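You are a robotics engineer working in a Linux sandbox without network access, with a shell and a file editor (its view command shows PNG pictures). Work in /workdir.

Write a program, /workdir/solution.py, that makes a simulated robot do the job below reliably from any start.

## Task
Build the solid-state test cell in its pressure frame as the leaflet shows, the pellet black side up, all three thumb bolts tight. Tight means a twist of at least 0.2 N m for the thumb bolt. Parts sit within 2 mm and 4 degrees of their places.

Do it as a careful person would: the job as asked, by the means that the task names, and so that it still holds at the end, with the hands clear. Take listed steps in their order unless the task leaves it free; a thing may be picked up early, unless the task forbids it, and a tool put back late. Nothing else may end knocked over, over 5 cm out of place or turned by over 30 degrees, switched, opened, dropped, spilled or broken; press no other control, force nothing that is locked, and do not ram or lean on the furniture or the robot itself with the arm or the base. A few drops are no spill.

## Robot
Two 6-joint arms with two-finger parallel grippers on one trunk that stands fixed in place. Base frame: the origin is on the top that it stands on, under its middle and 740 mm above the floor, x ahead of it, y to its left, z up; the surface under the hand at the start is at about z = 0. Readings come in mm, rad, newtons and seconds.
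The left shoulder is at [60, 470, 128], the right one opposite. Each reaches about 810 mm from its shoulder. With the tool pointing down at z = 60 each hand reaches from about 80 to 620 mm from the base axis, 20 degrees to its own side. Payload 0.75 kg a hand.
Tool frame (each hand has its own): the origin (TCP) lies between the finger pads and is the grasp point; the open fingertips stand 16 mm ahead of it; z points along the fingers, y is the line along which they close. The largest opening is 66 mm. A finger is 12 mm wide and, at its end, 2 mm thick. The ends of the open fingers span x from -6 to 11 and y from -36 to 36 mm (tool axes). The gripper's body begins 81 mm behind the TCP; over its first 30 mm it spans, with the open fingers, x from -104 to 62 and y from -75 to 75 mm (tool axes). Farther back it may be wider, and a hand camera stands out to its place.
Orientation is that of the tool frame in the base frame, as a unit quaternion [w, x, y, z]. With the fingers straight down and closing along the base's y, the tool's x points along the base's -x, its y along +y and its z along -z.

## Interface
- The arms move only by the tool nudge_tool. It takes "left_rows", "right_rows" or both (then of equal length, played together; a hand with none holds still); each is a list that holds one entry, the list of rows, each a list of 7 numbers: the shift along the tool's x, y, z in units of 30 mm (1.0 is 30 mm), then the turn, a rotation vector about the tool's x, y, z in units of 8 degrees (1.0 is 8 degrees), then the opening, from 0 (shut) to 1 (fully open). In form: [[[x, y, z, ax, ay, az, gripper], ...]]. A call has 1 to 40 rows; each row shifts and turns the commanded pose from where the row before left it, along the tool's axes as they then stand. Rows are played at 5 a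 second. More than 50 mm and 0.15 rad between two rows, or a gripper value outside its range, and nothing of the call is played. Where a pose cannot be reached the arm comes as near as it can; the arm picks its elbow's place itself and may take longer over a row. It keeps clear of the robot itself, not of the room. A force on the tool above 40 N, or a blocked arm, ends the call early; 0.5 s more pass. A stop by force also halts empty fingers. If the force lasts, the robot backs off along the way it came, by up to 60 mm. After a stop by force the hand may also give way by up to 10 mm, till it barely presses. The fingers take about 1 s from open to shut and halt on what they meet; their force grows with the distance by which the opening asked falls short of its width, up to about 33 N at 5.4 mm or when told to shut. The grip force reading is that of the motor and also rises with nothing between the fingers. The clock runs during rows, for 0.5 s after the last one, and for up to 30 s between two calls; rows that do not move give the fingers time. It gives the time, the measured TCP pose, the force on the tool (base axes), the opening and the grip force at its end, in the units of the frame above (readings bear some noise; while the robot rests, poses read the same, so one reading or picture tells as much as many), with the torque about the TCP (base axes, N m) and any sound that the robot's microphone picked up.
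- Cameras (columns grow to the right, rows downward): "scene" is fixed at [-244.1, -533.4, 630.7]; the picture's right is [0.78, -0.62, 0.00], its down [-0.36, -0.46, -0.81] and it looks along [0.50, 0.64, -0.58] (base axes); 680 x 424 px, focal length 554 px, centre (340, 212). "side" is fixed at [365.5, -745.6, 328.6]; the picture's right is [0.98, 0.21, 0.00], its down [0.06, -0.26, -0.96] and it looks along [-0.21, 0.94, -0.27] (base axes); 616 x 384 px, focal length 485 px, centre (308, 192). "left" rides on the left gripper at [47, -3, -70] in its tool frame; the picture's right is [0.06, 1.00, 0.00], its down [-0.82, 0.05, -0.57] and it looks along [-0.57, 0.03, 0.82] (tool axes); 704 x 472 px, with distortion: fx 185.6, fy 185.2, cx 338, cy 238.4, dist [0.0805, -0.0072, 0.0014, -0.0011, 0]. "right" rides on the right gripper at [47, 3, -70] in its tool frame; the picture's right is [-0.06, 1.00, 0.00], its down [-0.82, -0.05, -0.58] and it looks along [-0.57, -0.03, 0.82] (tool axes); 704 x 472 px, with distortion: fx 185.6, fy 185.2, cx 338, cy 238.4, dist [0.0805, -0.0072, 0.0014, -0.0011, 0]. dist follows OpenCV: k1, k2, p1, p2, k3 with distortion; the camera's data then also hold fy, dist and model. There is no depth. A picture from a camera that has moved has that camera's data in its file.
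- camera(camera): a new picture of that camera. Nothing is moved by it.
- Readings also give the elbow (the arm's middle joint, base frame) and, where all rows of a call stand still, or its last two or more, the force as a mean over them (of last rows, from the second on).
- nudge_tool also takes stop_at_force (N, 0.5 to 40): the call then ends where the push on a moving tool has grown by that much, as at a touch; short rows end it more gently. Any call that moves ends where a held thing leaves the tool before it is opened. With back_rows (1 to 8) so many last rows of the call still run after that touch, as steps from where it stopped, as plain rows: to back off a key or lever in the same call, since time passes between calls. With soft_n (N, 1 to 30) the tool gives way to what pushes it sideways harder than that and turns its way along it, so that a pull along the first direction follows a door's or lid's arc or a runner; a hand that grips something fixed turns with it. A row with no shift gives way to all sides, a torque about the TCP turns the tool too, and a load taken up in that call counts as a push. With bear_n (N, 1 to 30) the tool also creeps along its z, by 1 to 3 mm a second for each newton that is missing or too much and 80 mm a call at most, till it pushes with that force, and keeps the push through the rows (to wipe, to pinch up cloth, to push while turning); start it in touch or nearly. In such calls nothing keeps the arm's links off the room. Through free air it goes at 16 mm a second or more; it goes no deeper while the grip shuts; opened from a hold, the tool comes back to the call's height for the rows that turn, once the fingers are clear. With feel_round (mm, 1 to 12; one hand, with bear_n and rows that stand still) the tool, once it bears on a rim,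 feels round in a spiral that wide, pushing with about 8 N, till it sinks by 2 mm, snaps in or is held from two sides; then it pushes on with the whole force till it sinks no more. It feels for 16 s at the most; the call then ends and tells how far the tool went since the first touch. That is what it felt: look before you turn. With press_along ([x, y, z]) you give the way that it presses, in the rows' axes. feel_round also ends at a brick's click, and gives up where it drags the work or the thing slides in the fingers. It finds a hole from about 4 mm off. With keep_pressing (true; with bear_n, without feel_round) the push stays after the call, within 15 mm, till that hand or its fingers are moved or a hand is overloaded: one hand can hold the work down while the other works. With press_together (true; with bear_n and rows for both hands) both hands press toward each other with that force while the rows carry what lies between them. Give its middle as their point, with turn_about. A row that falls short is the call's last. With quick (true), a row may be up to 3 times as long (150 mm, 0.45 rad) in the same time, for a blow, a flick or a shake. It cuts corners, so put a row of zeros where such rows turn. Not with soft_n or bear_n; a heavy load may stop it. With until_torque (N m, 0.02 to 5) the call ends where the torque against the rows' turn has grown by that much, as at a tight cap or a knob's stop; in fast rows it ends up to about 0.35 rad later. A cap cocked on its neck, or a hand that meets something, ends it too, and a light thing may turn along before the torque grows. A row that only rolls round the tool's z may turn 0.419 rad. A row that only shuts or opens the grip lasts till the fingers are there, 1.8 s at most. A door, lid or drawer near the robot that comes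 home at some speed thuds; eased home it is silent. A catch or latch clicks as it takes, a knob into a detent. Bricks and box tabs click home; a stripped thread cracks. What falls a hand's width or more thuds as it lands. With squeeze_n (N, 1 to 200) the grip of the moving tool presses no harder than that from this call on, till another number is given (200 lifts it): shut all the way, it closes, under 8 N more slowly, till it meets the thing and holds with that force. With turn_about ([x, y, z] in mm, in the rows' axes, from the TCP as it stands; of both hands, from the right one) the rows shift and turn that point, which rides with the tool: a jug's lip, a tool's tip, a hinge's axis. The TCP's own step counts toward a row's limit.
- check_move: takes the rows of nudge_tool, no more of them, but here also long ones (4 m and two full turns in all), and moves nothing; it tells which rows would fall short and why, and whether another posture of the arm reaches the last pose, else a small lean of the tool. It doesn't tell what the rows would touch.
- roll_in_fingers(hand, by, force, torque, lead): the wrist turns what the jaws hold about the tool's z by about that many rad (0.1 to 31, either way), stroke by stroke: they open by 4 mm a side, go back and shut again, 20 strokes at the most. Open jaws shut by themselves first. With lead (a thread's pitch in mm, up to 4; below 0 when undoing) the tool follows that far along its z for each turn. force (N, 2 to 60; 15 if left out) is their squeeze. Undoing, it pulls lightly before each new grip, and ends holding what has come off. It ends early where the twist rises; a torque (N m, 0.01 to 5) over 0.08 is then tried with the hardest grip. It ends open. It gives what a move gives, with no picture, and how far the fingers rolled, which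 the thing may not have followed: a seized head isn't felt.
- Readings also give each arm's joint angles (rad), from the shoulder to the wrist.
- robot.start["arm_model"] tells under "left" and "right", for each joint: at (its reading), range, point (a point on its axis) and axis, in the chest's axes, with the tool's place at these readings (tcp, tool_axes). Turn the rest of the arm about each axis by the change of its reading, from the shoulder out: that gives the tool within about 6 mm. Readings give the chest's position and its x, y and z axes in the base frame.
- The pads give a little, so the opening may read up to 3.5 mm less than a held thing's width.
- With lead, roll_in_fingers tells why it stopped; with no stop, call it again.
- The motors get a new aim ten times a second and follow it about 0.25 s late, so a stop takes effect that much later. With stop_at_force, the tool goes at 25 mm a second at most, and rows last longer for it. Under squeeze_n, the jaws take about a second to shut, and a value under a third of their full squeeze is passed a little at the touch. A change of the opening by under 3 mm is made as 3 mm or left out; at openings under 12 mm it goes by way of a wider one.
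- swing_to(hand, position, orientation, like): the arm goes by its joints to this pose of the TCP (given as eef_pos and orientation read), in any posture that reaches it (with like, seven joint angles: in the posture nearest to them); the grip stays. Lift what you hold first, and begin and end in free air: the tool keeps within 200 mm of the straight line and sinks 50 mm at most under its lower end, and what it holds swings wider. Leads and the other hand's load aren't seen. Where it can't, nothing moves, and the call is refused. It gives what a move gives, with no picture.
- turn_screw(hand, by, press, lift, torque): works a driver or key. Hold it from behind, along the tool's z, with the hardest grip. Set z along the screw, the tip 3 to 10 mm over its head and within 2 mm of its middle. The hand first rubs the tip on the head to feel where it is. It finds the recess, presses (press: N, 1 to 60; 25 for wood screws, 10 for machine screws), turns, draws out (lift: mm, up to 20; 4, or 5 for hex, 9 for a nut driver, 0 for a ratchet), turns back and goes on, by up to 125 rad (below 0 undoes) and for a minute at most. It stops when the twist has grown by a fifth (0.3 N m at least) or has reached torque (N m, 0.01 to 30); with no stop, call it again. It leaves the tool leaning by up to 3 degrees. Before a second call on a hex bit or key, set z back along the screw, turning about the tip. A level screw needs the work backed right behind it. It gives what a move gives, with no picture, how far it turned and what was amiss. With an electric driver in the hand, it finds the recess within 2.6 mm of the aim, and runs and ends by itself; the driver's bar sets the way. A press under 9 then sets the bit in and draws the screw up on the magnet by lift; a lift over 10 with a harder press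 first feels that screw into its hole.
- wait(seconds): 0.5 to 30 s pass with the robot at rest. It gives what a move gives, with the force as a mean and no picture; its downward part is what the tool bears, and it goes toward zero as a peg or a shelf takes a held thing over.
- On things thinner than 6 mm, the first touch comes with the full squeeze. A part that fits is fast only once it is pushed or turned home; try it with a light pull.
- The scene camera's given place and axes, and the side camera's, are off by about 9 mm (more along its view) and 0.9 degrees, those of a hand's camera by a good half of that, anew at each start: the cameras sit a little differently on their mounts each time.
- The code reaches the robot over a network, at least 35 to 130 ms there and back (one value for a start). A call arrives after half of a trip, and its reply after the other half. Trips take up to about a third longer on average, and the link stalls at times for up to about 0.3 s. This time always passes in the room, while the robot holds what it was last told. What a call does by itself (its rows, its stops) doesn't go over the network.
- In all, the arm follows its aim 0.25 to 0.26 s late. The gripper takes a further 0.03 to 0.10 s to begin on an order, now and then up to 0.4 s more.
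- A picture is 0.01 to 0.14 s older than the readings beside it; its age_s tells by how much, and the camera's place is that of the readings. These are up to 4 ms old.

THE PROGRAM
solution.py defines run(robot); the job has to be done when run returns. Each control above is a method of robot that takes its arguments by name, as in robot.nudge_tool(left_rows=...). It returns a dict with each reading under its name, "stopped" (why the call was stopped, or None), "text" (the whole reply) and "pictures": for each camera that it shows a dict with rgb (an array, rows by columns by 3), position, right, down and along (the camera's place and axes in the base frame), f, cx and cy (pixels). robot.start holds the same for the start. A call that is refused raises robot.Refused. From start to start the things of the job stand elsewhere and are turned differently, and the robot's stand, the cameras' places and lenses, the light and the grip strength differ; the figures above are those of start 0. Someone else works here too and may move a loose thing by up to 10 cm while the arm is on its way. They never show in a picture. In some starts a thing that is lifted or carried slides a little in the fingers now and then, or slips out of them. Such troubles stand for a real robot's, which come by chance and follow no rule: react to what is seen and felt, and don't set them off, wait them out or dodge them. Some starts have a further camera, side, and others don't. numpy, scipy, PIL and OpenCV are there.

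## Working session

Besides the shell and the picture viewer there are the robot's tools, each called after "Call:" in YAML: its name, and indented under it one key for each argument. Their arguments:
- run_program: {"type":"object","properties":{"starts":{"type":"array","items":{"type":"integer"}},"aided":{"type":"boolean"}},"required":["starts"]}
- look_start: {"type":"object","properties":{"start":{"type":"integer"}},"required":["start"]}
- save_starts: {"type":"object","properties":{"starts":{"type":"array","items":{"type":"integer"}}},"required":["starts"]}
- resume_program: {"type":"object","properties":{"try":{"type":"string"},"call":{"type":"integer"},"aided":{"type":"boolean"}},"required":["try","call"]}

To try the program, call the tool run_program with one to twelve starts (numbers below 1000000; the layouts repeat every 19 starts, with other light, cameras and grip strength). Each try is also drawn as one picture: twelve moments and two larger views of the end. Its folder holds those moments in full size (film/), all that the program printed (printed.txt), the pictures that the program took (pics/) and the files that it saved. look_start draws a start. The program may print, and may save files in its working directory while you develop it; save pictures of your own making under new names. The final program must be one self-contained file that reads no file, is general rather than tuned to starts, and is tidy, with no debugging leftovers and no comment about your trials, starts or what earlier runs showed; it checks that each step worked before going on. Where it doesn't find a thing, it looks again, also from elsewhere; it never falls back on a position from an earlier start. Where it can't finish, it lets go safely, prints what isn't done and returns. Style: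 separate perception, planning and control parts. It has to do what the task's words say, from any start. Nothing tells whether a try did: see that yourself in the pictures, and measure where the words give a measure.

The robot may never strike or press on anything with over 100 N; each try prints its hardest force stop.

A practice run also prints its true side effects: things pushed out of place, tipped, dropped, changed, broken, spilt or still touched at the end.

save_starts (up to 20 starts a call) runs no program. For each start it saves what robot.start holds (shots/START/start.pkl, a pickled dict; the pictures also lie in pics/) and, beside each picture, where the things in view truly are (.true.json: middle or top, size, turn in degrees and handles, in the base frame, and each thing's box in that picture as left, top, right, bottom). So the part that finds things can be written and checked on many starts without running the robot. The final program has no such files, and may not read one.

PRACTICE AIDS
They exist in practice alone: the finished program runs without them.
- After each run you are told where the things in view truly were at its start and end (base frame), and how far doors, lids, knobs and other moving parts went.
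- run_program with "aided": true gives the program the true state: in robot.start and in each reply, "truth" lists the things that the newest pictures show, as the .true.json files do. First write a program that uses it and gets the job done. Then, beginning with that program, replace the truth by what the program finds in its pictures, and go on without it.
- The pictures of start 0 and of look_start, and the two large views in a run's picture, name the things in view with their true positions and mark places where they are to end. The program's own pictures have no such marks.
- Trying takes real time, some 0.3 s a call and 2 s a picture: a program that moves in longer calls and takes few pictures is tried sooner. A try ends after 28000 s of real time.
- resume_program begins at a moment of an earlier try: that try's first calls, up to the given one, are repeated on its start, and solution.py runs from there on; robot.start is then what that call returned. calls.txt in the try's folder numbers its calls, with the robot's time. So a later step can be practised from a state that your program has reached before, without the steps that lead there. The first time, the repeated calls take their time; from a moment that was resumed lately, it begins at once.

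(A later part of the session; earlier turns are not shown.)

```bash
cd /workdir && echo == 87; sed -n '/TAKE steel jacket/,$p' runs/027_start87/notes.txt | cut -c1-170 | head -22; echo == 91;  sed -n '/TAKE steel piston/,$p' runs/027_start91/notes.txt | cut -c1-200 | head -75
```

```text
== 87
 408 TAKE steel jacket left 65 [-64.68, 171.33, 0.0] 0
 421   loose #62 [1.97, -0.38, 0.49] 0.73 159 [-1.16, -0.01, -0.04]
 426   loose #63 [1.36, 0.55, -0.21] 0.8 82 
 430   loose #64 [-2.55, -1.75, 2.6] 0.52 46 
 430 RECOVER the steel jacket is not where it was
 440   search 20 24 0.72 [-87.44, 167.51, 0.0]
 440   fallen 0.0 0.35 [-71.36, 161.24, 20.0] 90.0 -99.1
 440 found steel jacket [-87.44, 167.51, 0.0] tilt 0.0 yaw -0.0 middle [-87.44, 167.51, 12.0] near [-63.89, 169.75, 0.0]
 440 RECOVER no arm can bring the steel jacket to its place
 450 RECOVER no arm can bring the steel jacket to its place
 457 RECOVER no arm can bring the steel jacket to its place
 462 RECOVER no arm can bring the steel jacket to its place
 466 RECOVER no arm can bring the steel jacket to its place
 470 RECOVER no arm can bring the steel jacket to its place
 475 RECOVER no arm can bring the steel jacket to its place
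 479 GIVE UP no arm can bring the steel jacket to its place
 492 END
== 91
 231 TAKE steel piston left 58 [-44.3, 179.22, 0.0] 0
 242   loose #43 [-0.12, 0.56, 1.28] 0.75 117 [0.49, 0.09, -0.11]
 248   loose #44 [-1.28, -0.2, 0.16] 0.77 106 
 253   loose #45 [-0.04, -0.38, -0.31] 0.75 83 
 255   hold [24.78, 0.09, 26.29] 12.1 16.7
 255 SET DOWN [105.0, 125.0, 0.0] 0.0
 259   held #46 [0.34, -0.06, -0.45] [-0.17, -1.13, 0.27] 0.78 84 z 16.33
 265   floor 1.0 5.4
 271 TAKE steel piston left -12 [103.86, 126.65, 0.0] 0
 282   loose #47 [2.23, -0.07, -1.04] 0.75 121 [0.05, 0.1, -0.12]
 287   loose #48 [-0.09, -0.23, 0.28] 0.71 101 
 289   loose #49 [-0.42, 1.34, 0.04] 0.86 60 
 292   hold [-2.46, -0.04, 35.7] 12.1 16.2
 297   held #50 [0.25, 0.13, -0.19] [-0.18, 0.08, -0.04] 0.75 60 z 48.14
 297   base #50 [0.12, -0.01, 0.27, 0.09]
 297   fitted white cup [-0.56, -0.01, 17.24] 0.01 0.92 56
 307   feed 4.0 10 end -5.2(-0.2,0.5)5N | 3.6(-1.0,-0.2)0 2.6(-0.1,0.4)-1 1.5(-0.3,0.5)-1 -0.7(-0.4,0.9)-1 -1.7(0.1,-0.7)-0 -2.4(0.1,-0.6)0 -2.5(0.0,-0.6)-1 -4.9(-0.4,0.7)1 -5.2(-0.4,0.7)2 -5.2(-0.2,0
 307   held #51 [-0.25, 0.51, 0.19] [-0.38, 0.01, -0.08] 0.85 38 z 25.86
 307   base #51 [-0.31, 0.21, 0.4, 0.06]
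 307   fitted white cup [-0.32, -0.08, 17.37] 0.06 0.89 44
 314   base #52 [0.37, -0.13, 0.1, -0.04]
 314   fitted white cup [-0.54, -0.07, 17.09] 0.04 0.88 61
 314   fitted steel piston [-1.3, -0.11, 27.27] 0.21 0.8 98
 314 SEAT steel piston True
 314 TAKE lower seal ring left 0 [274.0, 174.65, 22.0] 0
 319   loose #53 [-0.24, -0.93, -0.03] 0.99 65 [-0.37, 0.83, 0.5]
 329   floor 0.18 9.1
 331   loose #54 [0.46, -0.43, 0.12] 0.9 65 
 338   loose #55 [-0.13, -0.78, 0.04] 0.77 52 
 341   held #56 [0.17, 0.01, -0.22] [0.17, -0.24, 0.0] 0.6 53 z 57.08
 341   hold [3.25, 0.02, 15.11] 21.7 0.1
 345   held #57 [0.27, -0.0, -0.22] [0.07, -0.23, -0.0] 0.74 54 z 82.34
 345   base #57 [-0.16, 0.23, -0.0, 0.04]
 345   fitted steel piston [-0.89, -0.12, 26.86] 0.04 0.75 68
 361   feed 26.0 17 end -25.0(-0.0,-1.1)6N | 3.2(-0.0,0.0)1 0.8(-0.3,0.5)1 -0.8(-0.2,0.1)0 -3.2(-0.3,0.8)-0 -5.1(-0.0,0.4)1 -7.5(-0.3,0.3)-0 -7.6(-0.4,0.6)0 -11.6(-0.5,1.1)0 -13.5(-0.1,0.2)-0 -17.5(-0
 361   held #58 [0.62, -0.04, 0.11] [0.02, -0.13, -0.0] 0.99 12 z 39.9
 361   base #58 [-0.09, -0.26, 0.41, 0.02]
 361   fitted steel piston [-0.48, -0.4, 27.23] 0.12 0.72 70
 368   base #59 [0.17, 0.04, 0.26, -0.07]
 368   fitted steel piston [0.17, -0.46, 27.15] 0.05 0.78 93
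 368   fitted lower seal ring [0.09, -0.85, 39.07] 0.07 0.99 24
 368 SEAT lower seal ring True
 368 TAKE cell body left 0 [143.6, 211.74, 0.0] 0
 371   loose #60 [0.2, -0.28, -0.29] 0.85 214 [0.14, 0.21, 0.21]
 376   loose #61 [-0.12, 0.23, 0.33] 0.86 212 
 379   loose #62 [0.1, 0.2, -0.05] 0.86 160 
 381   hold [2.22, 0.01, 34.29] 29.1 13.8
 387   held #63 [-0.03, -0.04, 0.27] [0.05, 0.25, 0.0] 0.75 161 z 82.24
 387   base #63 [-0.22, -0.36, 0.13, 0.0]
 387   fitted steel piston [-2.4, -1.85, 27.09] 0.1 0.92 26
 399   feed 22.0 13 end -0.9(-0.2,0.3)5N | 1.5(-1.1,0.2)1 1.5(-0.5,0.5)-0 2.9(0.3,-0.4)-1 3.0(0.4,-0.4)-1 3.0(0.3,-0.4)-1 3.0(0.3,-0.4)-1 3.0(0.3,-0.4)-1 3.0(0.3,-0.4)-0 2.4(0.1,0.1)0 1.3(-0.8,-0.2)1 
 399   held #64 [0.01, 0.02, 0.05] [-0.07, 0.1, 0.0] 0.77 161 z 64.18
 399   base #64 [0.06, 0.49, 0.17, -0.01]
 399   fitted steel piston [-2.47, -1.88, 27.14] 0.05 1.0 15
 412   feed 22.0 14 end -1.1(0.5,-0.6)5N | 0.9(-0.5,1.1)-3 1.9(-0.4,0.6)-1 1.9(-0.4,0.6)-0 2.0(-0.4,0.6)-1 2.0(-0.4,0.6)-1 2.0(-0.4,0.6)-1 2.1(-0.4,0.4)-0 2.2(-0.3,0.3)-0 2.3(-0.3,0.3)-1 1.4(-0.0,-0.3
 412   held #65 [-0.07, 0.02, 0.03] [0.01, -0.05, 0.0] 0.73 161 z 64.06
 412   base #65 [0.11, 0.04, 0.16, 0.0]
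 412   fitted steel piston [-2.47, -1.49, 27.14] 0.08 1.0 16
 419   feed 22.0 6 end -1.1(-0.0,-0.4)6N | 0.4(-0.2,0.4)-2 1.3(-0.1,-0.0)-1 0.6(-0.2,-1.4)-0 -0.6(-0.3,0.0)1 -0.9(0.1,-0.9)3 -1.1(-0.0,-0.4)6
 419   held #66 [-0.1, 0.02, 0.03] [-0.04, -0.14, -0.0] 0.75 160 z 64.06
 419   base #66 [-0.25, 0.07, 0.27, 0.04]
 419   fitted steel piston [-2.69, -1.43, 27.24] 0.08 1.0 18
 428   feed 22.0 8 end -1.2(0.5,-1.1)9N | 0.8(0.7,-1.6)-1 3.2(0.7,-2.0)-1 1.6(-0.2,-0.2)-0 0.3(-0.1,-0.3)0 0.3(-0.3,0.0)-0 -1.1(0.1,0.1)1 -1.1(0.4,-0.5)4 -1.2(0.5,-1.1)9
 428   held #67 [0.04, -0.03, -0.15] [0.07, -0.27, 0.0] 0.78 160 z 64.26
 428   base #67 [0.32, -0.41, 0.33, -0.05]
 428   fitted steel piston [-2.51, -1.44, 27.3] 0.07 1.0 14
 438   feed 22.0 10 end -1.0(0.0,-0.5)6N | 1.5(-1.3,-0.4)-1 2.2(-0.6,-0.1)-1 1.4(-0.2,-0.5)-0 1.5(-0.4,-0.1)-1 1.1(-0.1,-0.8)0 0.1(-0.1,0.4)0 -0.9(-0.2,0.0)2 -0.9(0.0,-0.6)4 -1.0(-0.0,-0.4)3 -1.0(0.0,
 438   held #68 [0.04, 0.01, -0.05] [-0.03, -0.02, 0.0] 0.75 160 z 64.35
 438   base #68 [-0.3, -0.04, 0.27, 0.02]
 438   fitted steel piston [-2.36, -1.36, 27.25] 0.1 0.99 15
 447   feed 22.0 9 end -0.9(0.5,-0.6)6N | 1.8(1.9,0.4)-2 2.7(1.7,-0.4)-0 2.8(1.2,-1.4)-0 2.8(0.3,0.3)-1 2.6(0.8,-0.6)-0 0.7(0.2,2.2)0 -0.4(-0.1,-0.3)0 -0.7(0.8,-0.4)1 -0.9(0.5,-0.6)6
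 447   held #69 [-0.05, 0.03, -0.03] [-0.04, -0.15, -0.0] 0.74 160 z 64.41
 447   base #69 [0.08, 0.37, 0.34, 0.03]
 447   fitted steel piston [-2.53, -1.49, 27.32] 0.07 1.0 16
 462   feed 22.0 15 end -1.0(0.3,-1.2)6N | 1.5(-0.1,-1.0)-2 3.4(0.1,-1.5)-1 3.2(0.9,0.1)-0 0.9(-0.4,1.8)-2 1.1(-0.5,1.3)-2 1.5(-0.3,1.0)-2 4.6(0.7,-0.6)-2 4.3(0.3,-1.0)0 2.0(-0.4,0.7)-1 2.0(-0.0,-0.1)
```

```bash
cd /workdir; ls; ls runs | tail -15; wc -l src/*; cat dev/mk.sh
```

```text
__pycache__
dev
notes.txt
pics
runs
shots
solution.py
src
start0
tmp
026_start5
026_start7
026_start9
027_start76
027_start77
027_start80
027_start81
027_start83
027_start85
027_start86
027_start87
027_start88
027_start89
027_start91
027_start93
   114 src/10_geometry.py
    78 src/20_kinematics.py
   166 src/30_picture.py
   225 src/40_shapes.py
   121 src/45_parts.py
    83 src/50_calibration.py
   330 src/60_search.py
   252 src/70_planning.py
   251 src/75_transfers.py
   229 src/80_control.py
   163 src/85_scout.py
   451 src/90_job.py
  2463 total
#!/bin/sh
cd /workdir; cat src/*.py "$@" > solution.py; python3 -m py_compile solution.py
```

```bash
cd /workdir; cat src/90_job.py
```

```text
# =====================================================================
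# Control: handling the parts
# =====================================================================

SEEKING = [(0, 0), (0, 0), (1, 0), (-1, 0), (0, 1), (0, -1), (0, 0), (1.2, 1.2), (-1.2, -1.2), (1.2, -1.2), (-1.2, 1.2)]


class Fitter:
    """Takes parts and puts them down, watching each move with the hand's camera."""

    def __init__(self, scout):
        self.scout, self.arms, self.world = scout, scout.arms, scout.world

    def sight(self, arm, thing, place, reach, height_doubt):
        """Measures a part that is expected at a place. The height found holds the arm's own error there."""
        picture = arm.look()
        fit = see_loose(picture, thing, place, self.world, reach, height_doubt)
        if reach < 5 and (fit.points < 10 or fit.support < 0.4 or (fit.support < 0.6 and apart(fit.pose.p, place.p) > 4.0)):
            return Fit(place)
        if fit.support < 0.4 or (reach > 5 and fit.support < 0.7 and LOOKS[thing.kind.shape].likeness([picture], fit.pose) < 0.15):
            raise Missing(thing)
        thing.pose = Pose(at_height(fit.pose.p, thing.pose.p[2]), fit.pose.R)
        return fit

    def take(self, grip):
        arm, thing, kind = grip.arm, grip.thing, grip.kind
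        place = planned = thing.pose

        def tool(height=0.0):
            return gripping(kind, place, grip.yaw + (place.yaw - planned.yaw) * place.fallen, grip.lean).shifted(UP * height)

        doubt = 0.3 if kind.thin else 0.7 + 1.5 * yaw_and_lean(tool())[1] ** 2
        gap = tool().apply(FINGER_HULL[:2])[:, 2].min() - floor_under(tool().apply(PINCH), self.world.solids([thing]))
        by_feel = kind.thin or gap < 3.0
        thing.grips_tried.append((arm, grip.yaw, grip.lean))
        self.scout.visit(arm, [])
        arm.travel(tool(lift_off(kind)))
        place = self.sight(arm, thing, place, 15.0 if thing.holder is None else 8.0, doubt).pose
        arm.set_fingers(spread(kind))
        arm.follow([straight(arm.tool, tool(lift_off(kind))), straight(tool(lift_off(kind)), tool(5.0 if by_feel else 2.0))], 50.0)
        if by_feel:
            place, doubt = thing.pose, 0.3
            place = place.shifted(UP * (arm.feel_floor(tool(-gap)) + max(0.0, 0.4 - gap)))
            arm.glide(tool(0.5))
        arm.settle(tool(0.5), 1.0, tries=4)
        place = self.sight(arm, thing, place, 3.0, doubt).pose
        arm.settle(tool(), 0.7, tries=10 if by_feel else 7, height_tolerance=0.5 if by_feel else 1.3)
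        arm.shut_fingers(200.0 if place.fallen else kind.squeeze, kind.shut)
        fit = self.sight(arm, thing, place, 3.0, min(doubt, 0.7))
        arm.hold = Hold(thing, kind, arm.tool.inverse() @ fit.pose, fit.support, arm.tool)
        if not arm.gripped:
            arm.hold = None
            raise Missing(thing)
        arm.rise(lift_off(kind))
        if kind.shape is RING:
            self.watch_hold(arm)

    def watch_hold(self, arm):
        """A picture, in which the held part is measured anew. A ring is too soft to be felt in the fingers."""
        picture = arm.look()
        fit = see_held(picture, arm.hold, self.world)
        arm.slipped |= arm.hold.kind.shape is RING and not shows_ring(picture, fit.pose)
        if not arm.gripped:
            raise Trouble("the %s has left the fingers" % arm.hold.kind.name)
        if fit.support > 0.45:
            arm.hold.pose = picture.tool.inverse() @ fit.pose
        return picture

    def watch_from_above(self, arm, over):
        """Measures the part that is held over a place. A bolt is moved aside for that: its tip doesn't show over a hole."""
        hold, pictures = arm.hold, []
        if hold.kind is not Kinds.bolt:
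            return self.watch_hold(arm)
        arm.rise(over.p[2] - (arm.tool @ hold.pose).p[2])
        tool = carrying(arm.tool, hold, over)
        for aside in (tool.shifted(side * tool.R[:, 1]) for side in (13.0, -13.0)):
            if yaw_and_lean(tool)[1] > -10 * DEG and arm.planner.reaches(aside):
                arm.glide(aside)
                pictures.append(self.watch_hold(arm))
        if pictures:
            hold.pose = see_bolt_tip(pictures, hold.pose)
        arm.glide(carrying(arm.tool, hold, over))
        return pictures[-1] if pictures else self.watch_hold(arm)

    def watch_frame(self, picture, hold=None):
        """The base as this picture has it."""
        base = see_base(picture, self.world, hold)
        if base is not None:
            self.world.move_base(base)
        return base or self.world.base

    def watch_mates(self, picture, base, kind, hold=None):
        """Measures the fitted parts that centre a kind of part anew. False if they don't show."""
        mates = self.world.fitted(*kind.mates)
        if not mates:
            return True
        expected = Pose(mates[0].fitted.p * [0.6, 0.6, 1.0], mates[0].fitted.R)
        fit = see_fitted(picture, mates, base @ expected, self.world, hold, 0.7)
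        if fit.support < 0.5 or fit.points < 25:
            return False
        for mate in mates:
            mate.fitted = settled(base.inverse() @ fit.pose, mate.kind.seat)
        return True

    def centred(self, kind, spot):
        """A spot in the frame, moved along with the parts that centre this kind of part."""
        mates = self.world.fitted(*kind.mates)
        return mates[0].fitted.apply(spot) if mates else spot

    def aim_point(self, picture, hold, spot):
        """Where in this picture the held part has to enter the frame."""
        base = self.watch_frame(picture, hold)
        self.watch_mates(picture, base, hold.kind, hold)
        return base @ Pose(at_height(self.centred(hold.kind, spot), hold.kind.entry))

    def insert(self, transfer, spot):
        arm, thing, kind = transfer.grip.arm, transfer.grip.thing, transfer.grip.kind
        over = self.world.base @ Pose(at_height(spot, kind.entry + HOVER))
        thing.bound_for = spot
        arm.travel(transfer.tool(over))
        entry = self.seek(arm, over, kind.entry - kind.release, lambda picture: self.aim_point(picture, arm.hold, spot))
        self.let_go(arm)
        if not self.check_seat(thing, [arm.look()], self.world.base.local(entry.p)):
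            raise Missing(thing)

    def seek(self, arm, over, depth, find_entry):
        """Lowers the held part into its place, trying a little to each side where it stands on a rim."""
        hold, kind = arm.hold, arm.hold.kind
        picture = self.watch_from_above(arm, over)
        entry = find_entry(picture)
        for count, offset in enumerate(SEEKING):
            if kind is Kinds.bolt and count % 3 == 1:
                entry = find_entry(self.watch_from_above(arm, over))
            aside = rot_z(arm.tool.yaw) @ np.r_[offset, 0.0] * kind.play
            self.feed(arm, carrying(arm.tool, hold, entry.shifted(aside)), depth)
            picture = self.watch_hold(arm)
            entry, part = find_entry(picture), picture.tool @ hold.pose
            is_in = depth + part.p[2] - entry.p[2] < min(3.0, 0.55 * depth)
            if kind is Kinds.upper_ring:        # the fingertips may meet the rim before it has sunk
                is_in = apart(part.p, entry.p) < (1.2 if is_in else 0.6)
            if is_in and (kind is not Kinds.pellet or self.drop_in(arm)):
                return entry
        raise Trouble("the %s won't go in" % kind.name)

    def feed(self, arm, tool, depth):
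        """From just above a pose down by depth, or until the held part meets something."""
        point = arm.hold.pose.p
        arm.rise(-arm.miss(tool, point)[2] + 2.0)
        arm.glide(tool.shifted(UP * 3.0), 30.0)
        arm.settle(tool.shifted(UP * 2.5), 0.5 * arm.hold.kind.play, point)
        if depth > 14.0:
            mouth = 8.0 if depth < 40.0 else 18.0
            if arm.lower(tool.shifted(-UP * mouth), point) > 2.0:
                return
            if depth > 40.0:
                arm.glide(tool.shifted(-UP * (depth - 10.0)), 30.0)
            if arm.lower(tool.shifted(-UP * (depth - 4.0)), point, 2.5) > 2.0:
                return
        arm.lower(tool.shifted(-UP * (depth + 2.5 * (arm.hold.kind is not Kinds.pellet))), point)

    def drop_in(self, arm):
        """Lets the pellet fall down the bore, and feels for it. The fingertips have no more room there."""
        arm.relax()
        arm.set_fingers(arm.opening + 3.4)
        arm.shut_fingers(arm.hold.kind.squeeze)
        return not arm.gripped

    def let_go(self, arm):
        thing, kind = arm.hold.thing, arm.hold.kind
        thing.pose, thing.holder, thing.grips_tried = settled(arm.tool @ arm.hold.pose), None, []
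        if arm.gripped:
            arm.relax()
            arm.set_fingers(kind.width + 10.0)
        arm.hold = None
        arm.rise(lift_off(kind))
        arm.set_fingers(OPEN)

    def check_seat(self, thing, pictures, place):
        """True if the part sits at its place in the frame; looks from elsewhere too, if these pictures leave a doubt."""
        before, thing.fitted = thing.pose, Pose(at_height(place, thing.kind.seat))
        self.world.move_base(self.world.base)
        if not any(self.seated(picture, thing) for picture in pictures):
            seen = [self.seated(picture, thing) for picture in self.scout.look_round(thing.pose.p, 170.0, 3)]
            if sum(seen) <= len(seen) / 2:
                thing.pose, thing.fitted = before, None
        return thing.fitted is not None

    def seated(self, picture, thing):
        base = self.watch_frame(picture)
        mates_show = self.watch_mates(picture, base, thing.kind)
        if thing.kind is Kinds.pellet:
            return mates_show and shows_pellet(picture, base.apply(at_height(self.centred(thing.kind, CENTRE), Kinds.brass_piston.seat)))
        fit = see_fitted(picture, [thing], base @ thing.fitted, self.world, None, 2.0)
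        found = base.inverse() @ fit.pose
        if (fit.support < 0.45 or apart(found.p, self.centred(thing.kind, thing.bound_for)) > 2.2 or found.tilt > 4 * DEG
                or (thing.kind.shape is RING and not shows_ring(picture, fit.pose))):
            return False
        thing.fitted = settled(found, thing.kind.seat)
        return True

    def set_down(self, arm, place, tool, depth=0.0):
        """Puts the held part down outside the frame, with about this pose of the tool; it sinks by depth into a holder."""
        hold, entry = arm.hold, place.shifted(UP * depth)
        arm.travel(tool.shifted(UP * (depth + HOVER)))
        if depth:
            self.seek(arm, entry.shifted(UP * HOVER), depth, lambda picture: entry)
        else:
            self.watch_hold(arm)
            arm.feel_floor(carrying(arm.tool, hold, entry), hold.pose.p)
        self.let_go(arm)
        hold.thing.pose = Pose(at_height(hold.thing.pose.p, place.p[2]), place.R if place.fallen else hold.thing.pose.R)

    def put_back(self, arm):
        hold, thing, holder, tried = arm.hold, arm.hold.thing, arm.hold.thing.holder, arm.hold.thing.grips_tried
        over_frame = BASE.distance(self.world.base.local((arm.tool @ hold.pose).p)[None, :2])[0] < 0
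        arm.rise(max(thing.kind.entry + HOVER - (arm.tool @ hold.pose).p[2], 5.0) if over_frame else 15.0)
        self.set_down(arm, thing.pose, hold.taken_at, RACK.height - thing.pose.p[2] if holder is RACK else 0.0)
        thing.holder, thing.bound_for, thing.grips_tried = holder, None, tried

    def rake(self, raking):
        """Draws a part nearer in short pulls, so that it doesn't drift aside, and puts the sleeve back."""
        arm, part, away = raking.grip.arm, raking.part, heading(raking.yaw)
        (above, low), goal = raking.tools()[:2], raking.start - raking.pull * away

        def behind(shift):
            return carrying(arm.tool, arm.hold, raking.sleeve(part.pose.p + shift))

        self.take(raking.grip)
        arm.travel(above)
        self.watch_hold(arm)
        for farther in (0.0, 4.0, 8.0):
            arm.glide(behind(farther * away).shifted(above.p - low.p))
            if arm.lower(behind(farther * away), arm.hold.pose.p, 2.5) < 2.0:
                break
            arm.rise(10.0)
        for _ in range(int(raking.pull / 25.0) + 2):
            fit = see_loose(self.watch_hold(arm), part, part.pose, self.world, 9.0, 1.5)
            part.pose = settled(fit.pose, 0.0) if fit.support > 0.5 else part.pose
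            pull = min((part.pose.p - goal) @ away, 25.0)
            if pull < 4.0:
                break
            arm.glide(behind(CENTRE))
            arm.glide(behind(-(pull + raking.SLACK) * away), 20.0)
            part.pose, part.grips_tried = part.pose.shifted(-pull * away), []
            arm.glide(behind(CENTRE))
        arm.rise(above.p[2] - low.p[2])
        self.put_back(arm)


class Turner:
    """Runs a bolt down stroke by stroke, then tightens it."""

    SNUG, TIGHT, PLENTY = 0.12, 0.31, 0.38      # N m; the reading holds some friction beside the bolt's 0.2

    def __init__(self, fitter, strokes):
        self.fitter, self.world = fitter, fitter.world
        self.strokes, self.arm, self.bolt = strokes, strokes.arm, strokes.bolt

    def tighten(self):
        arm, strokes = self.arm, self.strokes
        self.fitter.scout.visit(arm, [])
        arm.travel(strokes.tool(strokes.first).shifted(UP * 25))
        self.watch()
        arm.set_fingers(38.0)
        arm.glide(strokes.tool(strokes.first).shifted(UP * 1.5))
        for count in range(int(60.0 / (strokes.first - strokes.last))):
            self.take_hold(10.0, watch=count % 4 == 0)
            snug = arm.turn(strokes.arc(strokes.first, strokes.last), self.SNUG)
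            self.go_back()
            if snug and self.torque_up():
                break
        else:
            raise Trouble("a thumb bolt turns but doesn't get tight")
        arm.set_fingers(44.0)
        arm.rise(25.0)
        arm.set_fingers(OPEN)
        if self.watch() > BOLT_TIGHT + 2.5:
            raise Trouble("a thumb bolt is tight before it is down")

    def watch(self):
        """Measures the bolt's head anew; returns the height of its tip."""
        picture = self.arm.look()
        base = self.fitter.watch_frame(picture)
        fit = fit_pose(picture, BOLT, self.bolt.pose, [1.0, 1.0, 2.5, 0.002, 0.002, 0.001], 4.0,
                       self.world.blockers(self.bolt.pose.p, [self.bolt]))
        if fit.support > 0.5:
            self.bolt.pose = fit.pose
            self.bolt.fitted = Pose(at_height(self.bolt.fitted.p, base.local(fit.pose.p)[2]))
        return self.bolt.fitted.p[2]

    def take_hold(self, squeeze, watch):
        arm, strokes = self.arm, self.strokes
        if watch:
            self.watch()
        arm.settle(strokes.tool(strokes.first), 0.8, HUB, 4)
        arm.shut_fingers(squeeze)
        if not -4.0 < arm.opening - Kinds.bolt.width < 1.5:
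            raise Trouble("the fingers have missed a thumb bolt's head")

    def go_back(self):
        arm, strokes = self.arm, self.strokes
        arm.set_fingers(36.0)
        if strokes.lean:
            yaw = strokes.first + wrap(arm.tool.yaw - strokes.first)
            arm.follow([strokes.arc(yaw, strokes.first)], 170.0)
        else:
            arm.step(strokes.tool(strokes.first), HUB, learn=False)

    def torque_up(self):
        """Turns on in short steps with a hard grip. True once the twist is high enough."""
        arm, strokes, yaw, twist = self.arm, self.strokes, self.strokes.first, 0.0
        self.take_hold(200.0, watch=True)
        while twist < self.PLENTY and yaw > strokes.first - 0.5:
            yaw -= 0.03
            arm.step(strokes.tool(yaw), HUB, 4.0, learn=False)
            twist = max(twist, arm.reading("moment")[2])
        arm.relax()
        if twist < self.TIGHT:
            self.go_back()
        return twist >= self.TIGHT


# =====================================================================
# The job
# =====================================================================

class Job:
    TRIES = 9

    def __init__(self, robot):
        self.world, link = World(), Link(robot)
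        self.arms = [Arm(link, side, self.world) for side in ("left", "right")]
        self.scout = Scout(self.arms, self.world)
        self.fitter = Fitter(self.scout)
        self.to_fit, self.to_tighten = list(LEAFLET_STEPS), len(BOLT_PLACES)

    def build(self):
        self.scout.survey()
        self.put_far_places_first()
        while self.to_fit:
            self.persist(self.fit, *self.to_fit[0])
            print("fitted:", self.to_fit.pop(0)[0].name)
        for bolt in self.world.fitted(BOLT):
            self.persist(self.tighten, bolt)
            self.to_tighten -= 1
            print("tight: thumb bolt")
        make_room(self.arms)

    def put_far_places_first(self):
        """The places farthest from the rack get the first choice of sleeves and bolts."""
        rack, kinds = self.world.base.local(self.world.fixtures[RACK].p), [kind for kind, _ in self.to_fit]
        self.to_fit.sort(key=lambda step: (kinds.index(step[0]), -apart(step[1], rack)))

    def persist(self, step, *arguments):
        """Repeats a step, setting things right in between, until it tells that it is done."""
        trouble = None
        for _ in range(self.TRIES):
            try:
                if trouble is not None:
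                    trouble, last = None, trouble
                    self.recover(last)
                if step(*arguments):
                    return
            except Trouble as new:
                trouble = new
                print("trouble:", trouble)
        raise trouble or Trouble("a step doesn't come to an end")

    def fit(self, kind, spot):
        """Fits a part, or first brings it to where it is easier to take. True once it is fitted."""
        world, place = self.world, self.world.base @ Pose(at_height(spot, kind.seat))
        if any(thing.kind is kind and apart(thing.fitted.p, spot) < 10 for thing in world.fitted(kind.shape)):
            return True
        things = world.unfitted(kind)
        if not things:
            raise Trouble("no %s was found" % kind.name)
        if any(map(self.rake_in, world.unfitted(Kinds.plate) if kind is Kinds.sleeve else things)):
            return False
        groups = [[thing for thing in things if thing.pose.fallen == fallen] for fallen in (True, False)]
        transfer = next(filter(None, (plan_next(self.arms, world, group, place) for group in groups if group)), None)
        if transfer is None:
            raise Trouble("no arm can bring the %s to its place" % kind.name)
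        self.fitter.take(transfer.grip)
        if transfer.place is place:
            self.fitter.insert(transfer, spot)
        else:
            self.fitter.set_down(transfer.grip.arm, transfer.place, transfer.tool(transfer.place))
        return transfer.place is place

    def rake_in(self, part):
        """Draws a loose part nearer if no hand gets hold of it where it stands. True if that was done."""
        most = 70 if len(part.grips_tried) < 3 else 58
        if part.kind not in LOOSE or part.pose.fallen or can_take(self.arms, self.world, part, leans_within(-20, most)):
            return False
        raking = plan_raking(self.arms, self.world, part)
        if raking is not None:
            self.fitter.rake(raking)
        return raking is not None

    def tighten(self, bolt):
        strokes = plan_strokes(self.arms, self.world, bolt)
        if strokes is None:
            raise Trouble("no arm has room to turn a thumb bolt")
        Turner(self.fitter, strokes).tighten()
        return True

    def recover(self, trouble):
        for thing, point in self.free_hands():
            at_place = thing.bound_for is not None and apart(self.world.base.local(point), thing.bound_for) < 25.0
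            if not (at_place and self.fitter.check_seat(thing, [], thing.bound_for)):
                thing.bound_for = None
                self.scout.find(thing, point)
        if isinstance(trouble, Missing) and trouble.what is BASE:
            self.scout.find_base()
        elif isinstance(trouble, Missing):
            trouble.what.bound_for = None
            self.scout.find(trouble.what, trouble.what.pose.p)

    def free_hands(self):
        """Puts back what the hands hold and lifts them clear. Returns the parts that have slipped out, and where."""
        lost = []
        for arm in self.arms:
            arm.relax()
            if arm.gripped:
                self.fitter.put_back(arm)
            elif arm.hold is not None:
                lost.append((arm.hold.thing, arm.tool.apply(PINCH)))
                arm.hold = None
            if arm.tool.p[2] < 190.0:
                arm.set_fingers(min(arm.opening + 10.0, OPEN))
                arm.rise(35.0)
        return lost

    def give_up(self, trouble):
        try:
            self.free_hands()
            make_room(self.arms)
        except Trouble as further:
            print("trouble:", further)
        undone = ["fit the " + kind.name for kind, _ in self.to_fit] + ["tighten a thumb bolt"] * self.to_tighten
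        print("Stopped because %s. Not done: %s." % (trouble, ", ".join(undone) or "clear the hands"))


def run(robot):
    job = Job(robot)
    try:
        job.build()
    except Trouble as trouble:
        job.give_up(trouble)
```

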